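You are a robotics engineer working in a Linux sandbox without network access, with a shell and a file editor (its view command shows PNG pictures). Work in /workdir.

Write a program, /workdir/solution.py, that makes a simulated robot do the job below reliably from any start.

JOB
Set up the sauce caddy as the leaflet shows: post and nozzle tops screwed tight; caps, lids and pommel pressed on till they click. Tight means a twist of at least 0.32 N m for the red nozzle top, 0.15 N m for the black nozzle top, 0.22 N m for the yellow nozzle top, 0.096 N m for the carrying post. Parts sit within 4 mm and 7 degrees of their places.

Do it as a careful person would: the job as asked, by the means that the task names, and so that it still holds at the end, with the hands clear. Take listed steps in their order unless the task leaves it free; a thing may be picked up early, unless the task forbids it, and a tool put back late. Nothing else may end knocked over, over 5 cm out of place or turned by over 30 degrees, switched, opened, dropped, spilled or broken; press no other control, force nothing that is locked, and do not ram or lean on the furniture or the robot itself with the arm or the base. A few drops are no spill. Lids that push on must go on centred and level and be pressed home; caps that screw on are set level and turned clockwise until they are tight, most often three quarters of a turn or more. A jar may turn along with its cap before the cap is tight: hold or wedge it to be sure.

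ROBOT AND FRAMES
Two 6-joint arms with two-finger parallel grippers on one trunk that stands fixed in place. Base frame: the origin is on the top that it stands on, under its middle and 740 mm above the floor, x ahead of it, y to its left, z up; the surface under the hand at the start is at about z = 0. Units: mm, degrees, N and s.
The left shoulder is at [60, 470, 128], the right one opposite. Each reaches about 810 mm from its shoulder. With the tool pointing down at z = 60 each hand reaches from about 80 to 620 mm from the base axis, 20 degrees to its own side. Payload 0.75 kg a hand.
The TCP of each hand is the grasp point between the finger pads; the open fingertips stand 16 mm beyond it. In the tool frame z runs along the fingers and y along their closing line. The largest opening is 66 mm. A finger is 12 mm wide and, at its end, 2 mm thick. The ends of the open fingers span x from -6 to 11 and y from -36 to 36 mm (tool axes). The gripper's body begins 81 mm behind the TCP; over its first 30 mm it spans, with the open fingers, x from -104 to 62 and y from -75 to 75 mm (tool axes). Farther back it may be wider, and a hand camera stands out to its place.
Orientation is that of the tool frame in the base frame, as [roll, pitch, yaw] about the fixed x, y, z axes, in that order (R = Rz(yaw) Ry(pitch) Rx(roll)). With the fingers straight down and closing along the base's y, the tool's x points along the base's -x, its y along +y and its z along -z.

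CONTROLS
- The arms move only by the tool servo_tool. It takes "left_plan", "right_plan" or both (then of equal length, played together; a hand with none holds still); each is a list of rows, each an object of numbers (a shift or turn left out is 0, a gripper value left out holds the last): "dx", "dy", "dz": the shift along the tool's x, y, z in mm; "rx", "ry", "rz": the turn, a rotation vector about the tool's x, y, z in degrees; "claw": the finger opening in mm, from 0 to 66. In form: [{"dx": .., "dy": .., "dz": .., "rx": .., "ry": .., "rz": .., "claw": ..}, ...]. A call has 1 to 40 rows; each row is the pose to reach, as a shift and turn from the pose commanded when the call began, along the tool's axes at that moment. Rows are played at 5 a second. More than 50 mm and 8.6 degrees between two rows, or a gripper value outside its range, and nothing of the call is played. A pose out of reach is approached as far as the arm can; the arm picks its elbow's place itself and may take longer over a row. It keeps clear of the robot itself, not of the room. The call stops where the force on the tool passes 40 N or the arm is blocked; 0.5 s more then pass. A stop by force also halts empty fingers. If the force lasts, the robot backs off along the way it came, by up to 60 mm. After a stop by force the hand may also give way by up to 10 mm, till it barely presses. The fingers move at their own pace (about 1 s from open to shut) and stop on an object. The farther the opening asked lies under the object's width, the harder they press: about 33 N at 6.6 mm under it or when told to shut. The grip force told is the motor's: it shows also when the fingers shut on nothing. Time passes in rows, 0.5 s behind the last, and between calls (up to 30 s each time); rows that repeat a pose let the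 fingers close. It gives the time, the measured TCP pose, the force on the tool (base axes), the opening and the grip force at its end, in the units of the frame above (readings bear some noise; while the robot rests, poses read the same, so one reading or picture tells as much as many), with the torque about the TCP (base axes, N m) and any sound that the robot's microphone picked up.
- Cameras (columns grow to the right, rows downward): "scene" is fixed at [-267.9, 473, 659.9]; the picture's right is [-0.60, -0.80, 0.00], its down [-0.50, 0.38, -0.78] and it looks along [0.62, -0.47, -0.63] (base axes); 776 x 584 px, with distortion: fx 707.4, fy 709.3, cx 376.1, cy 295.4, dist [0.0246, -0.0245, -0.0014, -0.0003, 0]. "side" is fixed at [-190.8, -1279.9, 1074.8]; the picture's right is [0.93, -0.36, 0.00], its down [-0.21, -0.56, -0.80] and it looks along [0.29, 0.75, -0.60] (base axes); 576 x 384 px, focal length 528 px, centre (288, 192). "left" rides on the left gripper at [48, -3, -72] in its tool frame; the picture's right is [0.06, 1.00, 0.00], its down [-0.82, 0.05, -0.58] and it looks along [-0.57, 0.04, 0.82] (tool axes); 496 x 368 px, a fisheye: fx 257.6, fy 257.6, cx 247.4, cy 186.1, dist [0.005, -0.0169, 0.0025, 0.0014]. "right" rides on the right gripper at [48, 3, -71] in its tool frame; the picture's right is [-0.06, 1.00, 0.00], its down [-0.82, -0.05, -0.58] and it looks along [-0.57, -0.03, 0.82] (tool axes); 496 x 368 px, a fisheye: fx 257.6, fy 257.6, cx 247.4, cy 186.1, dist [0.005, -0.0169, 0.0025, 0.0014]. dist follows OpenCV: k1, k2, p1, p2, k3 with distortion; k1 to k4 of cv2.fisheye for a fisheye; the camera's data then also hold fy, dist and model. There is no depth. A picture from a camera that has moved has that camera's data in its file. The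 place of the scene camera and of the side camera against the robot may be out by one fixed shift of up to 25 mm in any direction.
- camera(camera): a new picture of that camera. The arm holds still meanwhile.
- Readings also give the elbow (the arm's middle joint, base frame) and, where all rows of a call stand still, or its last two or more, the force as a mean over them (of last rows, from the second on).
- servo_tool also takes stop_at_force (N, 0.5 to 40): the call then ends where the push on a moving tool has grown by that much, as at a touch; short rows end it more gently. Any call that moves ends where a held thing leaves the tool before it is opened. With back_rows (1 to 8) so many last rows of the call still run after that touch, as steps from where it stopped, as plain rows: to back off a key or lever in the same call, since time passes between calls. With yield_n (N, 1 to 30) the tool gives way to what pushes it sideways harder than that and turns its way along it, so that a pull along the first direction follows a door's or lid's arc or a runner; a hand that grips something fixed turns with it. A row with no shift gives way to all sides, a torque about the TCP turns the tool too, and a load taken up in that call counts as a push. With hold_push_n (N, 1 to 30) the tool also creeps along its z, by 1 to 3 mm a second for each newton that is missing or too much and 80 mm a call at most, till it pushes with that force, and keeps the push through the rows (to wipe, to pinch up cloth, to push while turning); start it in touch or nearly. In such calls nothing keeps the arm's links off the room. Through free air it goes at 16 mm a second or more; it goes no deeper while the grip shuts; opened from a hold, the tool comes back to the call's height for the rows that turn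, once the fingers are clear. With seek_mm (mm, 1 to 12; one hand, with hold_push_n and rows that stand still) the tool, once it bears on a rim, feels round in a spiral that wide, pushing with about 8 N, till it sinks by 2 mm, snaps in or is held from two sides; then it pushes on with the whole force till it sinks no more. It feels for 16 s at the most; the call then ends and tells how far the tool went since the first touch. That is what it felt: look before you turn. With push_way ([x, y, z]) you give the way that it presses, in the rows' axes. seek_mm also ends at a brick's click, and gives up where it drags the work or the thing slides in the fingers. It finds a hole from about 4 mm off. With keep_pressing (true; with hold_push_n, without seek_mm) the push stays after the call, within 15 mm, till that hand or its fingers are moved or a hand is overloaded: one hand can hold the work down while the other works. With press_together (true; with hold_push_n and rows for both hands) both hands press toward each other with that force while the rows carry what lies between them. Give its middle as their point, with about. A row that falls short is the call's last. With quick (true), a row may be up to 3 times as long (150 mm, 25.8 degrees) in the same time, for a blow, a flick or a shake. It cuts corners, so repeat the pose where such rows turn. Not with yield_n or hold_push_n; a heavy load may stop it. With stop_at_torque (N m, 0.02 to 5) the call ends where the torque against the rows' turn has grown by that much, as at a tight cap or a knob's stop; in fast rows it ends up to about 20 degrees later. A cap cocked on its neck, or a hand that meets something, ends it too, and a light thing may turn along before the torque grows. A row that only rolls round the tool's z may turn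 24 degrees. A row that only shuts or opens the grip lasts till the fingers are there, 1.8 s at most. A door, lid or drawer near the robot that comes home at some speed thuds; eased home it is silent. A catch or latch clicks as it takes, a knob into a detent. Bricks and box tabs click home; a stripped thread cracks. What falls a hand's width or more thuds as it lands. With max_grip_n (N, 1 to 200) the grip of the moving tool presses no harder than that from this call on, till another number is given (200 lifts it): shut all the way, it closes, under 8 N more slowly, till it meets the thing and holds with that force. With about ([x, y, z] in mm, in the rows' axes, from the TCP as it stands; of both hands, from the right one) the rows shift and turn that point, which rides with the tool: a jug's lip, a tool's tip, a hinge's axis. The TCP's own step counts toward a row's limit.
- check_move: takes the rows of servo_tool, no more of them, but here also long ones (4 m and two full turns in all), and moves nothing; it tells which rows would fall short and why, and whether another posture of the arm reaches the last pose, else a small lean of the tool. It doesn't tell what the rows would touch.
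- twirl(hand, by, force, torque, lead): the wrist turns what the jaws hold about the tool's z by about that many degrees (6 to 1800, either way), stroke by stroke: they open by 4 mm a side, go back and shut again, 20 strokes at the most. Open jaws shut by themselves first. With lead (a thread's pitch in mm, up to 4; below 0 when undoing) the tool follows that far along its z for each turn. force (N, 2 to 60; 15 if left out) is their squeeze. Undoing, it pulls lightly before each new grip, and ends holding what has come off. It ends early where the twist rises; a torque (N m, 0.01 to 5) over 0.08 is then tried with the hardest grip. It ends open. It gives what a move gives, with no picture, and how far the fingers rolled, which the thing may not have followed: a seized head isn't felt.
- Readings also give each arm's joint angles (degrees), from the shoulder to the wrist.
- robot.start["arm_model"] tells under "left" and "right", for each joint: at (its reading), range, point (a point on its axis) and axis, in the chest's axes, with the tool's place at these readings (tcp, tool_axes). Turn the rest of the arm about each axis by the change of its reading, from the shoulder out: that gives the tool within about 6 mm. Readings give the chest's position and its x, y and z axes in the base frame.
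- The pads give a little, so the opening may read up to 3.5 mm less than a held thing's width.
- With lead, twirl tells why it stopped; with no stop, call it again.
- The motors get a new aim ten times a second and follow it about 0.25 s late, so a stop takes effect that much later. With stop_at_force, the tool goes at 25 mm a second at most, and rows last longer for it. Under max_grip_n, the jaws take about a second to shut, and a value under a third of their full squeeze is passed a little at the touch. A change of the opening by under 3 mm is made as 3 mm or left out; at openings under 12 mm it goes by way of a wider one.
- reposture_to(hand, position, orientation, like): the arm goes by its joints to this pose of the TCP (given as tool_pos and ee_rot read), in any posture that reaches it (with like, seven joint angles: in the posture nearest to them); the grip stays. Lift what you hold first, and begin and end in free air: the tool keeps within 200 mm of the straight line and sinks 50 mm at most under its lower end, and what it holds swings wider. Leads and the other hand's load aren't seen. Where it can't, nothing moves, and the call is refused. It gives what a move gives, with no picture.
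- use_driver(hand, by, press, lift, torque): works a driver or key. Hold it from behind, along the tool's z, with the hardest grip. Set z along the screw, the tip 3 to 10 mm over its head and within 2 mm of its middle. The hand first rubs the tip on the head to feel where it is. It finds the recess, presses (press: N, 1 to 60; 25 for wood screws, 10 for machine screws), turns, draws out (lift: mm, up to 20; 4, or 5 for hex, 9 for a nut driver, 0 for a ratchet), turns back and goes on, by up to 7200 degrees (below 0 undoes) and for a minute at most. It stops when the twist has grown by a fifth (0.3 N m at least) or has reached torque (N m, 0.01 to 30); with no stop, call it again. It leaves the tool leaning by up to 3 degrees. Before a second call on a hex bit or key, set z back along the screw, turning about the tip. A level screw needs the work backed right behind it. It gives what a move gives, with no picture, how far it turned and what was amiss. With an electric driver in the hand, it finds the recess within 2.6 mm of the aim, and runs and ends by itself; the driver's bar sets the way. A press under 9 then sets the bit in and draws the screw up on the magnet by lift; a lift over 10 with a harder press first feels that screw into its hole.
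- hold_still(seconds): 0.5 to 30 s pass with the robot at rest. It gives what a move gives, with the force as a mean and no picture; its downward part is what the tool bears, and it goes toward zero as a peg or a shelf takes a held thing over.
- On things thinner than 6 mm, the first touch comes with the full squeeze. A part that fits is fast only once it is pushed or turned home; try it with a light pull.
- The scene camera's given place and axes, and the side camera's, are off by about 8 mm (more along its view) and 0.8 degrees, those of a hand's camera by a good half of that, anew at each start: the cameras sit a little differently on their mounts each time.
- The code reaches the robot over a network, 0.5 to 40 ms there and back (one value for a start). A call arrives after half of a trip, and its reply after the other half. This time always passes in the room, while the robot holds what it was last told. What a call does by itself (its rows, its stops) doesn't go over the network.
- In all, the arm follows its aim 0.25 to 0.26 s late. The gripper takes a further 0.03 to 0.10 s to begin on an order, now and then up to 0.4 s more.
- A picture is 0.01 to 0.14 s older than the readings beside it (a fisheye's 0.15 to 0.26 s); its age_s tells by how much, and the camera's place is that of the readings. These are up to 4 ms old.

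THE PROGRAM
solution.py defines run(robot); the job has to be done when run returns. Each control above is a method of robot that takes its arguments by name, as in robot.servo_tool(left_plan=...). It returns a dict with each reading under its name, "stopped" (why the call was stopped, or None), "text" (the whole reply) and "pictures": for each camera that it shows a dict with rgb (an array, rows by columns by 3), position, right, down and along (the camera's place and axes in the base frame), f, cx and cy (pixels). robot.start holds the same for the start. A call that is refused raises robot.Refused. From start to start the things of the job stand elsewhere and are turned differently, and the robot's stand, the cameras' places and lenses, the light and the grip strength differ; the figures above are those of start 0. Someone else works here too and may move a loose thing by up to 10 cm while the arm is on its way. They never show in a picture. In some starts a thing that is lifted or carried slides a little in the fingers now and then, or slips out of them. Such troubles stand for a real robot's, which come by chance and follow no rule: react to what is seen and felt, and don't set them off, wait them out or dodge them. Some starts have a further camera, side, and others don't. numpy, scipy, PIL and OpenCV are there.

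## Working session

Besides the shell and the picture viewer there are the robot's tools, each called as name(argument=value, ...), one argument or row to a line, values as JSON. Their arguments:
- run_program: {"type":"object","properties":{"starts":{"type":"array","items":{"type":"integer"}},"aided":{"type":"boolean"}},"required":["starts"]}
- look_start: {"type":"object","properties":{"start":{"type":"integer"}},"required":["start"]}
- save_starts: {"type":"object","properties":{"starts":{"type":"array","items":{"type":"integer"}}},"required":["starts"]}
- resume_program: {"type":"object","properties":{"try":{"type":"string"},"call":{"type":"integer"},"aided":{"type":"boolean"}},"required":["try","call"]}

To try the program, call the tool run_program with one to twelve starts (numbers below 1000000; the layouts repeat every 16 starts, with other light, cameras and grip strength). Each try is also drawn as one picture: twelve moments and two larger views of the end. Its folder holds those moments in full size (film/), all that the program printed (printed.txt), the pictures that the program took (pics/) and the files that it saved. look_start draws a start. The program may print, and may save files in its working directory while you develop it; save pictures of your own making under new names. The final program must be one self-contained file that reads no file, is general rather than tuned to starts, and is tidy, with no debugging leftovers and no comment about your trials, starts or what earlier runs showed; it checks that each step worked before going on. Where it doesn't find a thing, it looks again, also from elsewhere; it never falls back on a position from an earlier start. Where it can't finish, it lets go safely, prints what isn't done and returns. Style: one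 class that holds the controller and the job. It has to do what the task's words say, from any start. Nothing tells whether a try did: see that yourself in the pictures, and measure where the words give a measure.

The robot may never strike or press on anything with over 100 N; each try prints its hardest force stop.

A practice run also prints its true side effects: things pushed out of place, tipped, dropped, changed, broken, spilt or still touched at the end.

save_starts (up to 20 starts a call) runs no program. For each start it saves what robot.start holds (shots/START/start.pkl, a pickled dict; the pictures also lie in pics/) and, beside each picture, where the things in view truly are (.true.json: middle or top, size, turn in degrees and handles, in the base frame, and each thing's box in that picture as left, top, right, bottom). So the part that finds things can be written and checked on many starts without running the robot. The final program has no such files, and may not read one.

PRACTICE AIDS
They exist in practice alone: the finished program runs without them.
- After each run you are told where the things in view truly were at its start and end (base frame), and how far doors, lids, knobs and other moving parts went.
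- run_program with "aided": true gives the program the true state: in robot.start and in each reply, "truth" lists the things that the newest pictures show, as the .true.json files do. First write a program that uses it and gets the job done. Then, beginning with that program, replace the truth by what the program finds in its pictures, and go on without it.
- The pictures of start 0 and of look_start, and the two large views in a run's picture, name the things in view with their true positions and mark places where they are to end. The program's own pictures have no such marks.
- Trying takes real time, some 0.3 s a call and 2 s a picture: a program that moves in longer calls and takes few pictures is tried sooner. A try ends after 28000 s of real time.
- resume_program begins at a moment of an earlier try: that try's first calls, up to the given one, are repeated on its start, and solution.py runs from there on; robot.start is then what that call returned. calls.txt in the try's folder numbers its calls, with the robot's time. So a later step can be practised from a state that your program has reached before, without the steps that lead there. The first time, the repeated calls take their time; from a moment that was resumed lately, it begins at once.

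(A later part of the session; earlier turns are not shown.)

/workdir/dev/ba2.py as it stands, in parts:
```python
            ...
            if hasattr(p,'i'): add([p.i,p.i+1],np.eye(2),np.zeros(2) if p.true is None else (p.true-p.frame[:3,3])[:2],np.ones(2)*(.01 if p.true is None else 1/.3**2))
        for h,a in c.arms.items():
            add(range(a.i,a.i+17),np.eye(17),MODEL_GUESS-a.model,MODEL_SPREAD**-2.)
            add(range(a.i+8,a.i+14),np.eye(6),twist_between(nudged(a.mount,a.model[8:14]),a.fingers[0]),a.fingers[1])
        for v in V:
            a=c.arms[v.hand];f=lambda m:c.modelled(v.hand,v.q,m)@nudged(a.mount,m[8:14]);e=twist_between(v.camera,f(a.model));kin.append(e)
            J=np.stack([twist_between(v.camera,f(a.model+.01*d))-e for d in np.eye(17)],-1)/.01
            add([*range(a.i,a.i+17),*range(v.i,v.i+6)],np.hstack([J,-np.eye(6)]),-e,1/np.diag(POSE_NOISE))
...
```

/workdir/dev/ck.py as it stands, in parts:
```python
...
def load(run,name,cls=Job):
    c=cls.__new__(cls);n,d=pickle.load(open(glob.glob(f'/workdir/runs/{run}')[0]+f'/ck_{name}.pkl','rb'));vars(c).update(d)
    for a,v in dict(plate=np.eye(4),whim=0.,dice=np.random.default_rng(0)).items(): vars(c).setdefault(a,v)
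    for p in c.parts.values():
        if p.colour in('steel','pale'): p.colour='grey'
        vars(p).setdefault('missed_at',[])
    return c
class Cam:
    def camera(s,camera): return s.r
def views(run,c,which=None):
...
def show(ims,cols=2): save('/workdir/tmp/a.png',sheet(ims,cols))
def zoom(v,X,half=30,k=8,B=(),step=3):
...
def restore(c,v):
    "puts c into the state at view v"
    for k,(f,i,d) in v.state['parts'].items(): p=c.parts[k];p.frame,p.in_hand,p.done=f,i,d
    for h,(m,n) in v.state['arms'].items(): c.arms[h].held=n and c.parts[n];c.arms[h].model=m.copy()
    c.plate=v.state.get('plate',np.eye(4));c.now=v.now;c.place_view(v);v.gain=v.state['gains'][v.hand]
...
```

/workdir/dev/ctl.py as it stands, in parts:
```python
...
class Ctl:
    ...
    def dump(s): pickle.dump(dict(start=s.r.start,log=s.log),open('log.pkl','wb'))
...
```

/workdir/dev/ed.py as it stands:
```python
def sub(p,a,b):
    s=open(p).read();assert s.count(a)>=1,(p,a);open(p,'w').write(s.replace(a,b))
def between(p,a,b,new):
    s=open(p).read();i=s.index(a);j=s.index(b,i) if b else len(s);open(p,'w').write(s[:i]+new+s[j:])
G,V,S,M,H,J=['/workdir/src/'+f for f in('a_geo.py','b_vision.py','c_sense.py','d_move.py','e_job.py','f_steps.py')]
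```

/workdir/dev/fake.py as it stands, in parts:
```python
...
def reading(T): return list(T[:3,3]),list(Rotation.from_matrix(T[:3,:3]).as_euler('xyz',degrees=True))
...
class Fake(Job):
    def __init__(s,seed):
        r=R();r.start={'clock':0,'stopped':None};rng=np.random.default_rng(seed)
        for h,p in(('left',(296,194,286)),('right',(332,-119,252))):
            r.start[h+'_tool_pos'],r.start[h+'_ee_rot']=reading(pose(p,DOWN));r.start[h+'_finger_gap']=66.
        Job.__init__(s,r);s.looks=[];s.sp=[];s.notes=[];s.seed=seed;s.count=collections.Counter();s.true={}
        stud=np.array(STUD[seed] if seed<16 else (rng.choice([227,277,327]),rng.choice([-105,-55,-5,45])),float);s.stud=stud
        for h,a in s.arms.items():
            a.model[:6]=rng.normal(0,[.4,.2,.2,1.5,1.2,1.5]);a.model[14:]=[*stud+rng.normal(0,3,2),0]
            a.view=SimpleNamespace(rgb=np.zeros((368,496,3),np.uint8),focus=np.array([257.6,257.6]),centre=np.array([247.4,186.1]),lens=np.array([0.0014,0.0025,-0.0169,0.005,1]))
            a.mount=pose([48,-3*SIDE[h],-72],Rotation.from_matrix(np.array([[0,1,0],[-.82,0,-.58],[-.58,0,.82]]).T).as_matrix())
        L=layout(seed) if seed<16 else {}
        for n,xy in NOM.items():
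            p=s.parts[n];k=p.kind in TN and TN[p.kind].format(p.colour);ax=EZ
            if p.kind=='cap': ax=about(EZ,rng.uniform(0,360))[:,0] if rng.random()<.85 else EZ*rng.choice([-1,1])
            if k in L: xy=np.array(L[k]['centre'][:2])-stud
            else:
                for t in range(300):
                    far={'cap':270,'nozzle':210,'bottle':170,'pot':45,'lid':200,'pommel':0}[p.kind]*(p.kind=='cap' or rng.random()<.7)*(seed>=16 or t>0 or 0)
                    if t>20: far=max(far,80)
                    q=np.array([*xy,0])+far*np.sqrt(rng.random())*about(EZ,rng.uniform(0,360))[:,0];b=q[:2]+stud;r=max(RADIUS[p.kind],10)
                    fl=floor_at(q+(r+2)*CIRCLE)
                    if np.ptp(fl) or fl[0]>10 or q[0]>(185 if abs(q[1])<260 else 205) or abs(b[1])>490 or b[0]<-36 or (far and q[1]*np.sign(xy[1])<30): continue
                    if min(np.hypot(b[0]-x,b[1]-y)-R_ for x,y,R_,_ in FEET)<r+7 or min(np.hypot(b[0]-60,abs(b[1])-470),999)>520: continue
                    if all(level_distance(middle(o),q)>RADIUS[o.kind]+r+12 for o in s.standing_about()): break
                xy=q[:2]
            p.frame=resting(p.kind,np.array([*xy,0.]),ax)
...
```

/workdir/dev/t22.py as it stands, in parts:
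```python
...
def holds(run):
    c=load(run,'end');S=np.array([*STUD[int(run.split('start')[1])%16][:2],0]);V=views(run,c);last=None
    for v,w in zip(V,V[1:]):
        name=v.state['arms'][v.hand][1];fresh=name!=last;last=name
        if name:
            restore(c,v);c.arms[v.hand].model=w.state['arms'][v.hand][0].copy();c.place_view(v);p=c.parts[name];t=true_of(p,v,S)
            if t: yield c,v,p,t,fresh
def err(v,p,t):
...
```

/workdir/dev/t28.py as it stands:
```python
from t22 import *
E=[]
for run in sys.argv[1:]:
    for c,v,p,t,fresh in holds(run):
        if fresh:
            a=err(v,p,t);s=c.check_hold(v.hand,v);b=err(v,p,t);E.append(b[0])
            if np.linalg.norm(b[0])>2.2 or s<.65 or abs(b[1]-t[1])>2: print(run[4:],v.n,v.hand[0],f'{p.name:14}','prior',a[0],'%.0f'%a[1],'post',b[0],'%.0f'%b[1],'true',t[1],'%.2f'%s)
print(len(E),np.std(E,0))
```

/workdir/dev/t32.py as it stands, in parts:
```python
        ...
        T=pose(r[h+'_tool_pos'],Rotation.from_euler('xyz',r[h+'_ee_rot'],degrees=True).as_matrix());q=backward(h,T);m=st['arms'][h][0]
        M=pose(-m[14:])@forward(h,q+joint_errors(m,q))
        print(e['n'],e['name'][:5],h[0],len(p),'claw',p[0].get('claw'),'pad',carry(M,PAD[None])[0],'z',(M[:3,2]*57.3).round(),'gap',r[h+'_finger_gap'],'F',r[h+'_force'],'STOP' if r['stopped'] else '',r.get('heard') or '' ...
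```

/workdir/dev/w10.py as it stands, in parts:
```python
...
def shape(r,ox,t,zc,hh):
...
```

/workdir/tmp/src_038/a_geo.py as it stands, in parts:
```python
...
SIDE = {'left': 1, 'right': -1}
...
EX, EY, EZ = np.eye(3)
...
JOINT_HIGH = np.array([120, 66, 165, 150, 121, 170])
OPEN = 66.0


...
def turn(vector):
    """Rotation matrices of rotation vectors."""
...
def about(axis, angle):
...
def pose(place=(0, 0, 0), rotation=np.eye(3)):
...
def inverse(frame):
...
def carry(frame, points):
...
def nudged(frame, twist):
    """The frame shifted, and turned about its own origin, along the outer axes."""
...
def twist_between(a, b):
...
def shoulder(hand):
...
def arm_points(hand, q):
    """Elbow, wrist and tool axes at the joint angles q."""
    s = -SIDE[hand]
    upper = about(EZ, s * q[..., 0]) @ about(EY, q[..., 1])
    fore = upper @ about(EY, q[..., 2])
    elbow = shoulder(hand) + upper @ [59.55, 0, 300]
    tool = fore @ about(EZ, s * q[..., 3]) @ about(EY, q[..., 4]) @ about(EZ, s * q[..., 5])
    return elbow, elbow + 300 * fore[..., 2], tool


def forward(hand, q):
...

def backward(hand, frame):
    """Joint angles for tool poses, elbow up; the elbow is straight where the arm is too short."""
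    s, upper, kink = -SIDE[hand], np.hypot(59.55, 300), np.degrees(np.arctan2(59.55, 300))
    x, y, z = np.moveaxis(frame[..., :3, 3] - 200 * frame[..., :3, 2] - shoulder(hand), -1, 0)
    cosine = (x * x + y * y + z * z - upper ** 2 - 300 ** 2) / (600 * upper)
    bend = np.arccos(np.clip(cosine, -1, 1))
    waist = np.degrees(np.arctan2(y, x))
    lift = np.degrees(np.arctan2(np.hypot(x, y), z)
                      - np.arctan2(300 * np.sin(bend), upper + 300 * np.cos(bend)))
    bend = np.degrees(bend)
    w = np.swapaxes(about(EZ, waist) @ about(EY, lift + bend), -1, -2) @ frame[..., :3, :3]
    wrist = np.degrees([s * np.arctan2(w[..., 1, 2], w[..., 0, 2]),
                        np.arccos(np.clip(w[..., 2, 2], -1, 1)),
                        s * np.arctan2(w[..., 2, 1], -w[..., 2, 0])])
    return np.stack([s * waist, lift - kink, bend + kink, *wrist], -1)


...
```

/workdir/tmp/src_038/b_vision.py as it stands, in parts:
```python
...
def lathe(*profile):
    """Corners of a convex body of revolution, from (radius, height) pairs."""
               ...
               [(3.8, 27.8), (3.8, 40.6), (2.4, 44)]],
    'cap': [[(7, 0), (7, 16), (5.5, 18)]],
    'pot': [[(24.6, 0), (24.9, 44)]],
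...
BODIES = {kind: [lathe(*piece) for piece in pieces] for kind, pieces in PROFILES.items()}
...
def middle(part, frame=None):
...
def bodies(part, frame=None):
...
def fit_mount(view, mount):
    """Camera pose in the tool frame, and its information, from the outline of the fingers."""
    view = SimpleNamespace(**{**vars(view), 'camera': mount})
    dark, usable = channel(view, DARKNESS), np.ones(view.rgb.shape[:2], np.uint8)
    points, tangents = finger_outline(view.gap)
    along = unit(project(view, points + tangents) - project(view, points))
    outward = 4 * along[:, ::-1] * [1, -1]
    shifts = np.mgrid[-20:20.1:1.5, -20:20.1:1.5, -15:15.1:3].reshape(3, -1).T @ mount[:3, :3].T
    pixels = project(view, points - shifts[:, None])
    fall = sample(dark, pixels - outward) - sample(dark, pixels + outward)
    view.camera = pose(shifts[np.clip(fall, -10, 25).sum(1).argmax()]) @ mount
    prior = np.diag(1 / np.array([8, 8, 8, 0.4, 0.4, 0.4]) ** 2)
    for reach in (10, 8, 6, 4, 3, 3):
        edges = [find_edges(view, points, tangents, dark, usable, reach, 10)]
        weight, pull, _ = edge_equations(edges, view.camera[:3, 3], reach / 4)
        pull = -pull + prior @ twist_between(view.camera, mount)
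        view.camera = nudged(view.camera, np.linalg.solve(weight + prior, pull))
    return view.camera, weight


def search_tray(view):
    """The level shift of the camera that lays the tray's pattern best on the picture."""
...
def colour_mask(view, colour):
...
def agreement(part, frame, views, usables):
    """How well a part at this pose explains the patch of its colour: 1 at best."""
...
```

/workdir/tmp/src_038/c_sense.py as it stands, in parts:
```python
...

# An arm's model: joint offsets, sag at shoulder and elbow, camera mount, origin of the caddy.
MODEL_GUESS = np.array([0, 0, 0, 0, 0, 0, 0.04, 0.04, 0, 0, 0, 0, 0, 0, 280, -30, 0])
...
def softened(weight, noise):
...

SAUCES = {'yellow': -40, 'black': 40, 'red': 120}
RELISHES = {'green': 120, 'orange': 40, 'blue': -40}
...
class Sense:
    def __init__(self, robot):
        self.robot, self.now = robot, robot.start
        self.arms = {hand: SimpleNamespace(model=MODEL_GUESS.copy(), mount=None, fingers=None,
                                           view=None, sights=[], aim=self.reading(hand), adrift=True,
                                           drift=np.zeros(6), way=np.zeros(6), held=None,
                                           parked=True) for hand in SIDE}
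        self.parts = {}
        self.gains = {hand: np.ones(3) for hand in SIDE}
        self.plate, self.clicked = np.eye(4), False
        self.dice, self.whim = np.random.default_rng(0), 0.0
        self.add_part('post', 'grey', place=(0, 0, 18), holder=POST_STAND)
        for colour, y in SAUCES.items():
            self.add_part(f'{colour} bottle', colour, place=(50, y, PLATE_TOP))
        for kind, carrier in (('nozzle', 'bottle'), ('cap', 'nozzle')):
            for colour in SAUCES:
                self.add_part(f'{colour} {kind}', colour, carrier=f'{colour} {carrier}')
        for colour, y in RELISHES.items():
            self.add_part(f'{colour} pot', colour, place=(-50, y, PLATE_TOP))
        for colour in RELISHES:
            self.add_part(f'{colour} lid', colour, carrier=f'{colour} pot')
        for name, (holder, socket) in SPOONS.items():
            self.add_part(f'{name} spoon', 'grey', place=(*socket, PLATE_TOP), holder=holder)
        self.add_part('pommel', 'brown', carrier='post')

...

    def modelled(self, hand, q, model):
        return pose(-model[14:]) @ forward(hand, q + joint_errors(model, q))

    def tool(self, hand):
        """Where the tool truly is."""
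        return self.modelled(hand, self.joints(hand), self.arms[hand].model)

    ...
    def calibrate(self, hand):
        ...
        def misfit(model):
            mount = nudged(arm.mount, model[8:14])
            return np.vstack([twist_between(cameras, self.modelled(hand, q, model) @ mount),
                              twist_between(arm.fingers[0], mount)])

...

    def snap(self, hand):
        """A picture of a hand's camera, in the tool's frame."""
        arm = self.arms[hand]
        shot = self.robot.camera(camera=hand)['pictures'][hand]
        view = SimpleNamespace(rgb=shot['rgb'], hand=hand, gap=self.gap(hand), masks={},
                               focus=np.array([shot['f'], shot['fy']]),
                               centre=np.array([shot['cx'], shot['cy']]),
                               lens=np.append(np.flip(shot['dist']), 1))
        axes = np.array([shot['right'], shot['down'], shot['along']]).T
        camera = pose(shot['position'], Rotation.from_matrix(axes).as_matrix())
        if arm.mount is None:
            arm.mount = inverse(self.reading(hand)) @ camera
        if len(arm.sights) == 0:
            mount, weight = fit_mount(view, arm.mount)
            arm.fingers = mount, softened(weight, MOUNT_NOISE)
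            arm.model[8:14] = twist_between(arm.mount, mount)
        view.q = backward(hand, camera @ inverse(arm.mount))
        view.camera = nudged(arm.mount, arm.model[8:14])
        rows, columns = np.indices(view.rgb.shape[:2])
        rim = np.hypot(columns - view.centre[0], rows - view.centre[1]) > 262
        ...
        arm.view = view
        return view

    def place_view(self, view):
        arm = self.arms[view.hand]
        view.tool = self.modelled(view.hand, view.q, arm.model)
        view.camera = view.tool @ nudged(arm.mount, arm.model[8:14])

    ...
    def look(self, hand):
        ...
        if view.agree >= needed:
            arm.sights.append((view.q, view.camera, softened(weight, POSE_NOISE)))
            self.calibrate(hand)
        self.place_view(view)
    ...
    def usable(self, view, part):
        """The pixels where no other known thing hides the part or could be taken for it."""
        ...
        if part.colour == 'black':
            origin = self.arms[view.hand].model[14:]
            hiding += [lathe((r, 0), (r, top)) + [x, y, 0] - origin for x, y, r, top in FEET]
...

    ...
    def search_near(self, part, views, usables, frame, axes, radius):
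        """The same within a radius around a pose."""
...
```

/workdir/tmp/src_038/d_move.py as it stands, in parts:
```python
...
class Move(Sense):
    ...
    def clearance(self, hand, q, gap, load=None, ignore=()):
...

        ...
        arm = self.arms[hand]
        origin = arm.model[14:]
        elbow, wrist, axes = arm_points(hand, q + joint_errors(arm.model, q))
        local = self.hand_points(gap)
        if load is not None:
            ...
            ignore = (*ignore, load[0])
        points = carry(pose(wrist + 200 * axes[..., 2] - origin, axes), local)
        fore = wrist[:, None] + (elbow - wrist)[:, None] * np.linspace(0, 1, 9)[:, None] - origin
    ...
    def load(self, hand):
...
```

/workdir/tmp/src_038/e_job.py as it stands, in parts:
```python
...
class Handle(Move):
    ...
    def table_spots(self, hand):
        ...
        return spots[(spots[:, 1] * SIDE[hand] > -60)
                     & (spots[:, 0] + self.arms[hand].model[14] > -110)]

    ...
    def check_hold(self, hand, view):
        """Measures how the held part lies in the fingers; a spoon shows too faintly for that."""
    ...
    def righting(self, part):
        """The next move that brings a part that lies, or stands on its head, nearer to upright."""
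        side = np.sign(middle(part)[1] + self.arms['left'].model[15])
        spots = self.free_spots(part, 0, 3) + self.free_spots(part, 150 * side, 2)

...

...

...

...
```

```bash
cd /workdir/dev; python - <<'EOF'
from ed import *
import re
sub(G,'''def backward(hand, frame):''','''def flawed(hand, q, flaws):
    """The tool's pose on an arm whose seven links are each shifted and tilted a little."""
    s, flaws = -SIDE[hand], flaws.reshape(flaws.shape[:-1] + (7, 6))
    links = pose(LINKS + flaws[..., :3], turn(flaws[..., 3:]))
    joints = pose(rotation=turn(q[..., None] * np.array([s * EZ, EY, EY, s * EZ, EY, s * EZ])))
    frame = pose(shoulder(hand)) @ links[..., 0, :, :]
    for k in range(6):
        frame = frame @ joints[..., k, :, :] @ links[..., k + 1, :, :]
    return frame


def backward(hand, frame):''')
sub(G,'''OPEN = 66.0
''','''LINKS = np.array([0 * EZ, 0 * EZ, (59.55, 0, 300), 300 * EZ, 0 * EZ, 0 * EZ, 200 * EZ])
OPEN = 66.0
''')
sub(G,'''    elbow = shoulder(hand) + upper @ [59.55, 0, 300]
''','''    elbow = shoulder(hand) + upper @ LINKS[2]
''')
sub(V,'''"""Camera pose in the tool frame, and its information, from the outline of the fingers."""''','''"""The camera's pose in the tool frame, from the outline of the fingers."""''')
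sub(V,'''    return view.camera, weight


def search_tray''','''    return view.camera


def search_tray''')
between(S,"# An arm's model","SAUCES =",'''# An arm's model: joint offsets, sag at shoulder and elbow, flaws of the links, origin of the caddy.
MODEL_GUESS = np.r_[np.zeros(6), 0.04, 0.04, np.zeros(42), 280, -30, 0]
MODEL_SPREAD = np.r_[0.8, 0.4, 0.4, 2.5, 2, 2.5, 0.1, 0.15, np.repeat(6 * [0.55, 0.11] + [0.7, 0.2], 3),
                     200, 200, 1.5]
POSE_NOISE = np.diag(np.repeat([0.35, 0.07], 3) ** 2)


def joint_errors(model, q):
    errors = model[..., :6] + np.zeros_like(q)
    fore = np.sin(np.radians(q[..., 1] + q[..., 2]))
    errors[..., 1] += model[..., 6] * (np.sin(np.radians(q[..., 1] + 11)) + fore) / 1.5
    errors[..., 2] += model[..., 7] * fore
    return errors


def modelled(hand, q, model):
    """Where the tool truly is at these joint readings."""
    return pose(-model[..., -3:]) @ flawed(hand, q + joint_errors(model, q), model[..., 8:-3])


''')
sub(S,'''model=MODEL_GUESS.copy(), mount=None, fingers=None,
''','''model=MODEL_GUESS, told_mount=None, mount=None, mount_fits=[],
''')
between(S,"    def modelled(self","    def snap(",'''    def origin(self, hand):
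        """Where the caddy's frame lies in the base frame, as this arm reckons."""
        return self.arms[hand].model[-3:]

    def tool(self, hand):
        return modelled(hand, self.joints(hand), self.arms[hand].model)

    def joints_for(self, hand, frames):
        """The joint readings at which the tool truly is at these poses."""
        model, frames = self.arms[hand].model, pose(self.origin(hand)) @ frames
        q = backward(hand, frames)
        q = backward(hand, frames @ inverse(flawed(hand, q, model[8:-3])) @ forward(hand, q))
        return q - joint_errors(model, q)

    def calibrate(self, hand):
        """Fits the arm's model to all camera poses that were measured so far."""
        arm = self.arms[hand]
        q, cameras, weights = (np.array(column) for column in zip(*arm.sights))
        prior = np.diag(1 / MODEL_SPREAD ** 2)
        changes = 0.001 * np.eye(len(prior) + 1, len(prior), -1)[:, None]
        for step in range(4 if len(q) < 8 else 2):
            errors = twist_between(cameras, modelled(hand, q, arm.model + changes) @ arm.mount)
            error, slopes = errors[0], np.moveaxis(errors[1:] - errors[0], 0, -1) / 0.001
            size = np.einsum('ni,nij,nj->n', error, weights, error)
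            trust = 1 / (1 + size / 12) if step or len(q) >= 8 else np.ones(len(q))
            weighted = np.swapaxes(slopes, 1, 2) @ weights * trust[:, None, None]
            pull = (weighted @ error[..., None]).sum(0)[:, 0] + prior @ (arm.model - MODEL_GUESS)
            arm.model = arm.model - np.linalg.solve((weighted @ slopes).sum(0) + prior, pull)

''')
between(S,"        if arm.mount is None:","        rows, columns = np.indices",'''        if arm.told_mount is None:
            arm.told_mount = inverse(self.reading(hand)) @ camera
        if len(arm.mount_fits) < 5:
            arm.mount_fits.append(twist_between(arm.told_mount, fit_mount(view, arm.told_mount)))
            arm.mount = nudged(arm.told_mount, np.median(arm.mount_fits, axis=0))
        view.q, view.camera = backward(hand, camera @ inverse(arm.told_mount)), arm.mount
''')
sub(S,'''        view.tool = self.modelled(view.hand, view.q, arm.model)
        view.camera = view.tool @ nudged(arm.mount, arm.model[8:14])''','''        view.tool = modelled(view.hand, view.q, arm.model)
        view.camera = view.tool @ arm.mount''')
sub(S,'''            arm.sights.append((view.q, view.camera, softened(weight, POSE_NOISE)))
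''','''            softened = np.linalg.solve(np.eye(6) + weight @ POSE_NOISE, weight)
            arm.sights.append((view.q, view.camera, softened))
''')
sub(S,"self.arms[view.hand].model[14:]","self.origin(view.hand)")
sub(M,'''        origin = arm.model[14:]
        elbow, wrist, axes = arm_points(hand, q + joint_errors(arm.model, q))
''','''        origin = self.origin(hand)
        elbow, wrist, _ = arm_points(hand, q + joint_errors(arm.model, q))
''')
sub(M,"points = carry(pose(wrist + 200 * axes[..., 2] - origin, axes), local)","points = carry(modelled(hand, q, arm.model), local)")
sub(M,"self.modelled(","modelled(")
for f in (M,H,J):
    s=open(f).read()
    s=re.sub(r"self\.arms\[(hand|'left')\]\.model\[14:\]",r"self.origin(\1)",s)
    s=s.replace("self.arms[hand].model[14]","self.origin(hand)[0]").replace("self.arms['left'].model[15]","self.origin('left')[1]")
    s=s.replace("nudged(arm.mount, arm.model[8:14])","arm.mount")
    open(f,'w').write(s)
sub('fake.py',"a.model[:6]=rng.normal(0,[.4,.2,.2,1.5,1.2,1.5]);a.model[14:]=","a.model=a.model.copy();a.model[:6]=rng.normal(0,[.4,.2,.2,1.5,1.2,1.5]);a.model[8:-3]=rng.normal(0,MODEL_SPREAD[8:-3]);a.model[-3:]=")
sub('fake.py',"model[14:]","model[-3:]")
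sub('t32.py',"M=pose(-m[14:])@forward(h,q+joint_errors(m,q))","M=modelled(h,q,m) if len(m)>17 else pose(-m[14:])@forward(h,q+joint_errors(m,q))")
sub('ck.py',"    return c\nclass Cam","""    for h,a in c.arms.items():
        if len(a.model)==17:
            a.told_mount=a.mount;a.mount=a.fingers[0];a.mount_fits=[0]*5;a.model=np.r_[a.model[:8],np.zeros(42),a.model[14:]]
            for k in range(4): c.calibrate(h)
    return c
class Cam""")
sub('ck.py',"c.arms[h].model=m.copy()","c.arms[h].model=m.copy() if len(m)>17 else c.arms[h].model")
sub('t22.py',"c.arms[v.hand].model=w.state['arms'][v.hand][0].copy();","m=w.state['arms'][v.hand][0];c.arms[v.hand].model=m if len(m)>17 else c.arms[v.hand].model;")
EOF
grep -n "model\[" ../src/*.py; python names.py; export OMP_NUM_THREADS=1 OPENBLAS_NUM_THREADS=1; (python t28.py 038_start16 038_start22 038_start25 038_start28 037_start6 037_start14 > ../tmp/o1 & python t28.py 037_start3 037_start7 037_start15 037_start0 037_start9 037_start12 > ../tmp/o2; wait); cat ../tmp/o1 ../tmp/o2
```

```text
../src/c_sense.py:12:    errors = model[..., :6] + np.zeros_like(q)
../src/c_sense.py:14:    errors[..., 1] += model[..., 6] * (np.sin(np.radians(q[..., 1] + 11)) + fore) / 1.5
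../src/c_sense.py:15:    errors[..., 2] += model[..., 7] * fore
../src/c_sense.py:21:    return pose(-model[..., -3:]) @ flawed(hand, q + joint_errors(model, q), model[..., 8:-3])
../src/c_sense.py:104:        return self.arms[hand].model[-3:]
../src/c_sense.py:113:        q = backward(hand, frames @ inverse(flawed(hand, q, model[8:-3])) @ forward(hand, q))
missing attrs set() | unused methods {'finish'} | unused globals set()
start16 43 l yellow cap     prior [1.2 0.3 1.3] 90 post [-1.6  0.3  4.2] 90 true 90 0.87
start16 517 l red cap        prior [ 1.   0.1 -0. ] 0 post [-1.9  0.2  3. ] 0 true 0 0.91
start22 53 l yellow cap     prior [ 1.6 -0.6  2.9] 10 post [-1.3 -0.6  1.7] 10 true 7 0.72
start22 82 l black cap      prior [ 1.9 -0.1  0.8] 10 post [-0.   0.   2.3] 10 true 10 0.79
start25 60 l black cap      prior [2.6 0.1 0.4] 90 post [-0.6  0.1  0.5] 90 true 90 0.65
start25 475 l yellow cap     prior [ 2.7 -0.4 -3.9] 89 post [-0.6 -0.4 -1. ] 89 true 92 0.90
start25 525 l black cap      prior [-3.7  0.9  2.1] 1 post [-2.6  0.9  2.5] 1 true 1 0.71
start28 50 l yellow cap     prior [-1.9 -0.  -0.2] 11 post [-0.6 -0.1  1.9] 11 true 7 0.84
start28 68 l black cap      prior [ 1.8 -0.2  0.4] 90 post [-1.  -0.2  3.1] 90 true 90 0.87
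start28 85 l black cap      prior [ 1.4 -0.3 -0.2] 10 post [-1.1 -0.3  4.5] 10 true 10 0.85
start28 107 l red cap        prior [0.7 0.  0.1] 10 post [-1.2 -0.   3.6] 10 true 10 0.82
start6 56 l yellow cap     prior [ 1.3 -0.8  0.3] 9 post [-1.4 -0.8  1. ] 9 true 8 0.62
start6 130 r black cap      prior [ 6.5 -0.2 -3.9] 10 post [ 1.  -0.5 -1.2] 10 true 10 0.59
start6 219 l yellow bottle  prior [ 2.1 -0.4 -4.2] 0 post [ 1.3 -0.3 -3.3] 0 true 2 0.86
start14 40 l yellow cap     prior [1.5 0.1 0.8] 90 post [-1.2  0.2  4.4] 90 true 89 0.91
start14 53 l yellow cap     prior [-0.5 -0.6 -0.2] 10 post [-0.6 -0.6  0.1] 10 true 170 0.59
start14 193 l black cap      prior [ 2.2  0.  -2. ] 10 post [-3.3  0.1  5.8] 10 true 10 0.84
start14 453 r yellow cap     prior [-10.1 -39.9 -33.6] 100 post [-10.1 -39.9 -33.6] 100 true 180 0.00
start14 473 r yellow cap     prior [ 0.3 -0.9  3. ] 100 post [-2.8 -1.   3.5] 100 true 100 0.49
start14 549 l red cap        prior [1.8 0.2 0.9] 11 post [-1.4  0.1  2.5] 11 true 12 0.65
114 [1.2 3.7 3.4]
start3 58 r yellow cap     prior [181.8  75.4 106.2] 10 post [181.8  75.4 106.2] 10 true 90 0.02
start3 122 r yellow cap     prior [ 1.1 -0.1 -0.7] 9 post [-1.2 -0.2  2.5] 9 true 9 0.83
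start3 169 l black cap      prior [-0.6  1.  -1.5] 10 post [-1.7  1.2  3. ] 10 true 10 0.79
start3 325 l black bottle   prior [0.4 0.3 1.3] 0 post [0.3 0.1 0.7] 0 true 0 0.60
start7 371 l yellow cap     prior [ 1.  -0.3  0.5] 9 post [-3.  -0.2  4.1] 4 true 6 0.87
start7 408 l black cap      prior [-1.  -0.2 -1.1] 9 post [-2.6 -0.2  3.2] 9 true 7 0.87
start7 456 l red cap        prior [2.2 0.9 2. ] 11 post [-1.   0.8  1.8] 11 true 9 0.85
start15 119 r black cap      prior [ 0.   0.4 -0.2] 10 post [-2.3  0.4  3.1] 10 true 8 0.86
start15 141 l red cap        prior [1.  0.1 0.9] 90 post [-2.2  0.2  3.4] 90 true 89 0.89
start15 665 r green pot      prior [-3.9 -0.1  1.9] 1 post [-0. -0.  1.] 1 true 1 0.62
start0 41 l yellow cap     prior [ 1.5  0.  -0.1] 90 post [-0.7  0.1  2.9] 90 true 90 0.90
start0 109 l black cap      prior [ 3.   0.  -3.8] 10 post [ 1.8  0.1 -4.1] 10 true 12 0.91
start9 99 l red cap        prior [2.8 0.1 2.9] 9 post [-1.4  0.1  2.5] 9 true 9 0.91
start9 182 l black cap      prior [ 2.2  0.4 -1.8] 91 post [ 1.5  0.5 -1.9] 91 true 92 0.97
start9 201 l black cap      prior [-0.2  0.7  2.1] 11 post [-0.3  0.8  1.7] 11 true 9 0.84
start9 517 l yellow cap     prior [ 3.   0.6 -1.5] 90 post [ 1.6  0.6 -1.8] 90 true 96 0.94
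start9 543 l yellow cap     prior [ 1.5 -0.1  1. ] 10 post [-1.5 -0.2  3. ] 10 true 10 0.73
start9 556 l yellow cap     prior [-1.1 -0.2  2. ] 0 post [-1.5 -0.1  1.8] 0 true 0 0.95
start12 43 l yellow cap     prior [2.2 0.2 1.7] 10 post [-3.2  0.2  6.4] 10 true 10 0.77
start12 60 l black cap      prior [2.8 0.  1.1] 90 post [-0.4 -0.1  2.3] 90 true 90 0.91
start12 75 l black cap      prior [1.6 0.2 0.1] 10 post [-1.7  0.2  3.3] 10 true 9 0.89
start12 96 l red cap        prior [ 2.3 -0.2 -0.3] 10 post [-0.9 -0.2  3.1] 10 true 10 0.77
start12 622 l red cap        prior [ 1.7 -0.5 -0.6] 1 post [-1.5 -0.7  2.3] 1 true 1 0.92
126 [16.2  6.7  9.5]
```

```bash
cd /workdir/dev; cat > t48.py <<'EOF'
from t22 import *
D=[]
for run in sys.argv[2:]:
    for c,v,p,t,fresh in holds(run):
        if fresh:
            D.append((run,v,p.name,p.in_hand.copy(),t,c.usable(v,p)))
pickle.dump(D,open(sys.argv[1],'wb'))
EOF
export OMP_NUM_THREADS=1 OPENBLAS_NUM_THREADS=1; (python t48.py ../tmp/h1.pkl 038_start16 038_start22 038_start25 038_start28 037_start6 037_start14 & python t48.py ../tmp/h2.pkl 037_start3 037_start7 037_start15 037_start0 037_start9 037_start12; wait)
cat > t49.py <<'EOF'
from t22 import *
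import b_vision as BV
np.set_printoptions(precision=2)
D=pickle.load(open('../tmp/h1.pkl','rb'))+pickle.load(open('../tmp/h2.pkl','rb'))
c=load('038_start22','end')
def bench(kind,show=False):
    E=[]
    for run,v,name,ih,t,us in D:
        p=c.parts[name]
        if p.kind!=kind: continue
        p.in_hand=ih.copy();c.arms[v.hand].held=p;c.usable=lambda v,p:us
        a=err(v,p,t)
        if np.linalg.norm(a[0])>15 or abs(a[1]-t[1])>30: continue
        s=c.check_hold(v.hand,v);b=err(v,p,t);E.append([*a[0],*b[0],s,abs(t[1])<3])
        if show and (abs(b[0][0])>1.6 or abs(b[0][2])>3): print(run[4:],v.n,name,'prior',a[0],'post',b[0],'%.0f'%b[1],t[1],'%.2f'%s)
    E=np.array(E);U=E[E[:,7]>0]
    print(kind,len(E),'prior',E[:,:3].mean(0),E[:,:3].std(0),'post',E[:,3:6].mean(0),E[:,3:6].std(0),'score %.2f'%E[:,6].mean(),'| upright',len(U),U[:,3:6].mean(0),U[:,3:6].std(0),flush=True)
if __name__=='__main__':
    for k in('cap','nozzle','lid','pot','bottle'): bench(k)
    for prof in ([(6.4,0),(7,.6),(7,16),(5.5,17.8)],[(6.4,0.2),(6.8,.8),(6.8,16),(5.5,17.6)],[(6,0.2),(7,1.2),(7,16.5),(6,17.6)]):
        BODIES['cap']=[lathe(*prof)];print(prof);bench('cap')
EOF
python t49.py
```

```text
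cap 94 prior [0.94 0.08 0.14] [1.63 0.44 1.3 ] post [-0.54  0.09  1.05] [1.05 0.45 1.74] score 0.87 | upright 32 [-0.42  0.17  0.61] [0.83 0.49 0.97]
nozzle 51 prior [1.11 0.07 0.26] [1.41 0.43 1.02] post [ 0.34  0.06 -0.27] [0.49 0.42 0.5 ] score 0.95 | upright 51 [ 0.34  0.06 -0.27] [0.49 0.42 0.5 ]
lid 13 prior [ 0.32 -0.05  0.77] [1.23 0.31 1.23] post [ 0.03 -0.09  0.29] [0.56 0.33 0.51] score 0.94 | upright 13 [ 0.03 -0.09  0.29] [0.56 0.33 0.51]
pot 33 prior [0.71 0.26 1.  ] [1.39 0.32 1.05] post [0.11 0.23 0.07] [0.47 0.34 0.51] score 0.82 | upright 33 [0.11 0.23 0.07] [0.47 0.34 0.51]
bottle 46 prior [ 0.67 -0.01  0.21] [1.1  0.36 1.4 ] post [ 0.37 -0.04 -0.25] [0.39 0.38 0.66] score 0.85 | upright 46 [ 0.37 -0.04 -0.25] [0.39 0.38 0.66]
[(6.4, 0), (7, 0.6), (7, 16), (5.5, 17.8)]
cap 94 prior [0.94 0.08 0.14] [1.63 0.44 1.3 ] post [-0.06  0.09  0.22] [1.04 0.44 1.49] score 0.87 | upright 32 [ 0.05  0.18 -0.02] [0.93 0.48 1.13]
[(6.4, 0.2), (6.8, 0.8), (6.8, 16), (5.5, 17.6)]
cap 94 prior [0.94 0.08 0.14] [1.63 0.44 1.3 ] post [ 0.3   0.08 -0.16] [1.26 0.45 2.6 ] score 0.82 | upright 32 [ 0.32  0.17 -0.33] [1.03 0.49 1.72]
[(6, 0.2), (7, 1.2), (7, 16.5), (6, 17.6)]
cap 94 prior [0.94 0.08 0.14] [1.63 0.44 1.3 ] post [ 0.29  0.08 -0.26] [0.97 0.44 1.36] score 0.86 | upright 32 [ 0.4   0.17 -0.1 ] [0.95 0.48 1.1 ]
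```

```bash
cd /workdir/dev; cat > t50.py <<'EOF'
from t49 import *
for prof in eval(sys.argv[1]):
    BODIES['cap']=[lathe(*prof)];print(prof);bench('cap',len(sys.argv)>2)
EOF
export OMP_NUM_THREADS=1 OPENBLAS_NUM_THREADS=1; (python t50.py "[[(6.2,0.1),(7,.9),(7,16.5),(6,17.8)],[(6,0),(7,1),(7,16.8),(6,17.8)],[(6,0.1),(7,1.1),(7,16.2),(5.6,17.9)]]" > ../tmp/o1 & python t50.py "[[(6,0),(7,1),(7,16.5),(5.5,17.8)],[(6.3,0),(7,.7),(7,17),(6.2,17.7)],[(5.8,0),(7.1,1.2),(7.1,16.4),(5.8,17.8)]]" > ../tmp/o2; wait); cat ../tmp/o1 ../tmp/o2
```

```text
[(6.2, 0.1), (7, 0.9), (7, 16.5), (6, 17.8)]
cap 94 prior [0.94 0.08 0.14] [1.63 0.44 1.3 ] post [0.02 0.08 0.28] [0.9  0.44 1.32] score 0.87 | upright 32 [0.16 0.16 0.3 ] [0.88 0.49 1.02]
[(6, 0), (7, 1), (7, 16.8), (6, 17.8)]
cap 94 prior [0.94 0.08 0.14] [1.63 0.44 1.3 ] post [-0.05  0.08  0.43] [0.85 0.44 1.22] score 0.88 | upright 32 [0.09 0.16 0.62] [0.81 0.48 1.06]
[(6, 0.1), (7, 1.1), (7, 16.2), (5.6, 17.9)]
cap 94 prior [0.94 0.08 0.14] [1.63 0.44 1.3 ] post [ 0.22  0.08 -0.11] [0.92 0.44 1.42] score 0.86 | upright 32 [ 0.41  0.16 -0.29] [0.9  0.48 1.02]
[(6, 0), (7, 1), (7, 16.5), (5.5, 17.8)]
cap 94 prior [0.94 0.08 0.14] [1.63 0.44 1.3 ] post [0.14 0.08 0.01] [0.92 0.44 1.33] score 0.87 | upright 32 [ 0.32  0.16 -0.05] [0.94 0.48 1.1 ]
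[(6.3, 0), (7, 0.7), (7, 17), (6.2, 17.7)]
cap 94 prior [0.94 0.08 0.14] [1.63 0.44 1.3 ] post [-0.24  0.08  0.72] [0.82 0.44 1.16] score 0.88 | upright 32 [-0.23  0.16  1.18] [0.78 0.47 1.03]
[(5.8, 0), (7.1, 1.2), (7.1, 16.4), (5.8, 17.8)]
cap 94 prior [0.94 0.08 0.14] [1.63 0.44 1.3 ] post [0.02 0.09 0.26] [0.98 0.44 1.45] score 0.86 | upright 32 [0.18 0.17 0.24] [0.97 0.49 1.19]
```

```bash
cd /workdir/dev; python - <<'EOF'
from ed import *
sub(V,"'cap': [[(7, 0), (7, 16), (5.5, 18)]],","'cap': [[(6, 0), (7, 1), (7, 16.8), (5.9, 17.7)]],")
EOF
cat > t51.py <<'EOF'
from ck import *
run=sys.argv[1];name=sys.argv[2];ns=[int(a) for a in sys.argv[3:]];c=load(run,'end');ims=[]
for v in views(run,c):
    if v.n in ns:
        restore(c,v);p=c.parts[name];us=c.usable(v,p);ax=p.frame[:3,2]
        axes=[ax] if abs(ax[2])>.7 else about(EZ,np.arange(-30,31,15))@ax
        s,f=c.search_near(p,[v],[us],p.frame,axes,6)
        print(v.n,'%.2f'%s,'agreement %.2f'%agreement(p,f,[v],[us]),f[:3,3],p.frame[:3,3])
        m=colour_mask(v,p.colour)*100+us*60;w=SimpleNamespace(**{**vars(v),'rgb':np.dstack([m]*3).astype(np.uint8)})
        ims+=[zoom(v,middle(p),32,7,bodies(p,f)),zoom(w,middle(p),32,7,bodies(p,f))]
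show(ims,4)
EOF
python t51.py 038_start16 "red cap" 548 552 641 639; sed -n 405,465p ../runs/038_start16/out.txt | cut -c1-200; sed -n 20,30p ../runs/038_start28/out.txt | cut -c1-200;  sed -n 130,142p ../runs/038_start16/out.txt | cut -c1-200
```

```text
548 0.82 agreement 0.92 [13.5 67.2 21.7] [14.9 67.4 21.7]
552 0.50 agreement 0.54 [12.8 66.4 21.5] [13.6 67.6 21.7]
639 0.86 agreement 0.94 [13.1 67.1 21.7] [14.4 66.  21.7]
641 0.34 agreement 0.33 [ 9.7 66.  21.7] [12.9 67.8 21.7]
MARK second_spoon call 840 t=1208.8
mount second spoon -> None  [840]
>mount third spoon [840] t=1208.8
  >take third spoon {cost=11.10 hand=right grip=<[ 0.6 -5.7 62.8] z[ -3.5  33.5 -46.4]> gap=30.00 goal=<[  54.1 -122.1   15. ] z[ 0.   0.  57.3]>} [840] t=1208.8
    refit third spoon -> True 0.60 <[150.4 115.    9.1] z[ 0.3  0.1 57.3]> [842]
    refit third spoon -> True 0.17 <[149.5 115.    9. ] z[-0.1  0.1 57.3]> [847]
  take third spoon -> True  [851]
  check_hold right -> None <[30.4 -0.  54.4] z[-33.3   0.  -46.6]> [853]
   entered [0. 0. 0.] [-0.1  0.1 39.8] [-0.3  0.2 19.9]
   down [0.  1.  0.8]
  refit third spoon -> True 0.42 <[  54.1 -121.3   15.2] z[ 0.1  0.  57.3]> [865]
MARK third_spoon call 865 t=1235.3
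mount third spoon -> None  [865]
>mount red cap [865] t=1235.3
  inspect red cap -> None <[12.9 67.8 21.7] z[-52.8 -22.3   0. ]> [865]
  righting red cap -> {cost=inf}  [865]
!mount red cap Trouble('there is no way to take the red cap') [865]
red cap: there is no way to take the red cap
>recover red cap [865] t=1235.3
MARK trouble865 call 865 t=1235.3
  find red cap -> None <[-3.4 61.  22. ] z[56.3 10.4 -0. ]> [882]
recover red cap -> None  [882]
>mount red cap [882] t=1272.5
    !refit red cap Trouble('the red cap is not where it was') [885]
  !inspect red cap Trouble('the red cap is not where it was') [885]
!mount red cap Trouble('the red cap is not where it was') [885]
red cap: the red cap is not where it was
>recover red cap [885] t=1280.6
MARK trouble885 call 885 t=1280.6
  find red cap -> None <[14.1 63.  22. ] z[-57.   -5.4  -0. ]> [901]
recover red cap -> None  [901]
>mount red cap [901] t=1312.2
    refit red cap -> True 0.85 <[14.5 66.9 22. ] z[-52.4 -23.3   0. ]> [905]
    refit red cap -> False 0.69 <[-2.2 61.  21.9] z[54.5 17.8  0. ]> [908]
  inspect red cap -> None <[-2.2 61.  21.9] z[54.5 17.8  0. ]> [908]
  righting red cap -> {cost=inf}  [908]
!mount red cap Trouble('there is no way to take the red cap') [908]
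red cap: there is no way to take the red cap
>recover red cap [908] t=1334.4
MARK trouble908 call 908 t=1334.4
  !find red cap Trouble('the red cap is nowhere to be seen') [934]
!recover red cap Trouble('the red cap is nowhere to be seen') [934]
red cap: the red cap is nowhere to be seen
>recover red cap [934] t=1391.8
MARK trouble934 call 934 t=1391.8
  !find red cap Trouble('the red cap is nowhere to be seen') [955]
!recover red cap Trouble('the red cap is nowhere to be seen') [955]
red cap: the red cap is nowhere to be seen
>recover red cap [955] t=1435.4
MARK trouble955 call 955 t=1435.4
  find red cap -> None <[-3.7 58.9 22. ] z[53.1 21.6 -0. ]> [966]
recover red cap -> None  [966]
>mount red cap [966] t=1458.3
    !refit red cap Trouble('the red cap is not where it was') [969]
  !inspect red cap Trouble('the red cap is not where it was') [969]
!mount red cap Trouble('the red cap is not where it was') [969]
red cap: the red cap is not where it was
>mount pommel [969] t=1467.8
  >take pommel {cost=1.83 hand=right grip=<[ 0.4 -0.3 33. ] z[ -0.    0.  -57.3]> gap=60.00 goal=<[ -1.9  -4.1 176. ] z[-0.   0.  57.3]>} [969] t=1467.8
    refit pommel -> True 0.97 <[ 132.3 -100.7    8.2] z[ 0.   0.  57.3]> [971]
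    refit pommel -> True 0.69 <[ 131.9 -100.3    8.2] z[ 0.  -0.  57.3]> [974]
   third spoon <[150. 115.   9.] z[ 0.   0.  57.3]>
   pommel <[ 144.6 -106.3    8.9] z[-0.   0.  57.3]>
  !refit yellow cap Trouble('the yellow cap is not where it was') [30]
!inspect yellow cap Trouble('the yellow cap is not where it was') [30]
yellow cap: the yellow cap is not where it was
>recover yellow cap [30] t=52.3
MARK trouble30 call 30 t=52.3
  find yellow cap -> None <[ 20.5 489.1   0. ] z[-0.  -0.  57.3]> [35]
recover yellow cap -> None  [35]
  refit yellow cap -> False 0.82 <[ 27.7 495.4   6.8] z[-47.3 -32.3   0. ]> [37]
  refit yellow cap -> True 0.87 <[ 28.5 495.8   6.6] z[-46.6 -33.3  -0. ]> [39]
>mount yellow nozzle [226] t=347.6
  hand_over yellow nozzle -> {cost=4.74 hand=left grip=<[ 0.5 -0.1 18.5] z[ -0.    0.  -57.3]> gap=62.00 goal=<[-148.5   11.6    0. ] z[-0.   0.  57.3]>}  [226]
  >take yellow nozzle {cost=4.74 hand=left grip=<[ 0.5 -0.1 18.5] z[ -0.    0.  -57.3]> gap=62.00 goal=<[-148.5   11.6    0. ] z[-0.   0.  57.3]>} [226] t=347.6
    !refit yellow nozzle Trouble('the yellow nozzle is not where it was') [228]
  !take yellow nozzle Trouble('the yellow nozzle is not where it was') [228]
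!mount yellow nozzle Trouble('the yellow nozzle is not where it was') [228]
yellow nozzle: the yellow nozzle is not where it was
>recover yellow nozzle [228] t=351.5
MARK trouble228 call 228 t=351.5
  find yellow nozzle -> None <[-14.  201.2   9. ] z[-0.   0.  57.3]> [230]
recover yellow nozzle -> None  [230]
>mount yellow nozzle [230] t=353.6
  hand_over yellow nozzle -> {cost=9.80 hand=left grip=<[ 0.5 -0.  18.5] z[ -0.    0.  -57.3]> gap=62.00 goal=<[-148.4   11.6    0. ] z[ 0.   0.  57.3]>}  [230]
```

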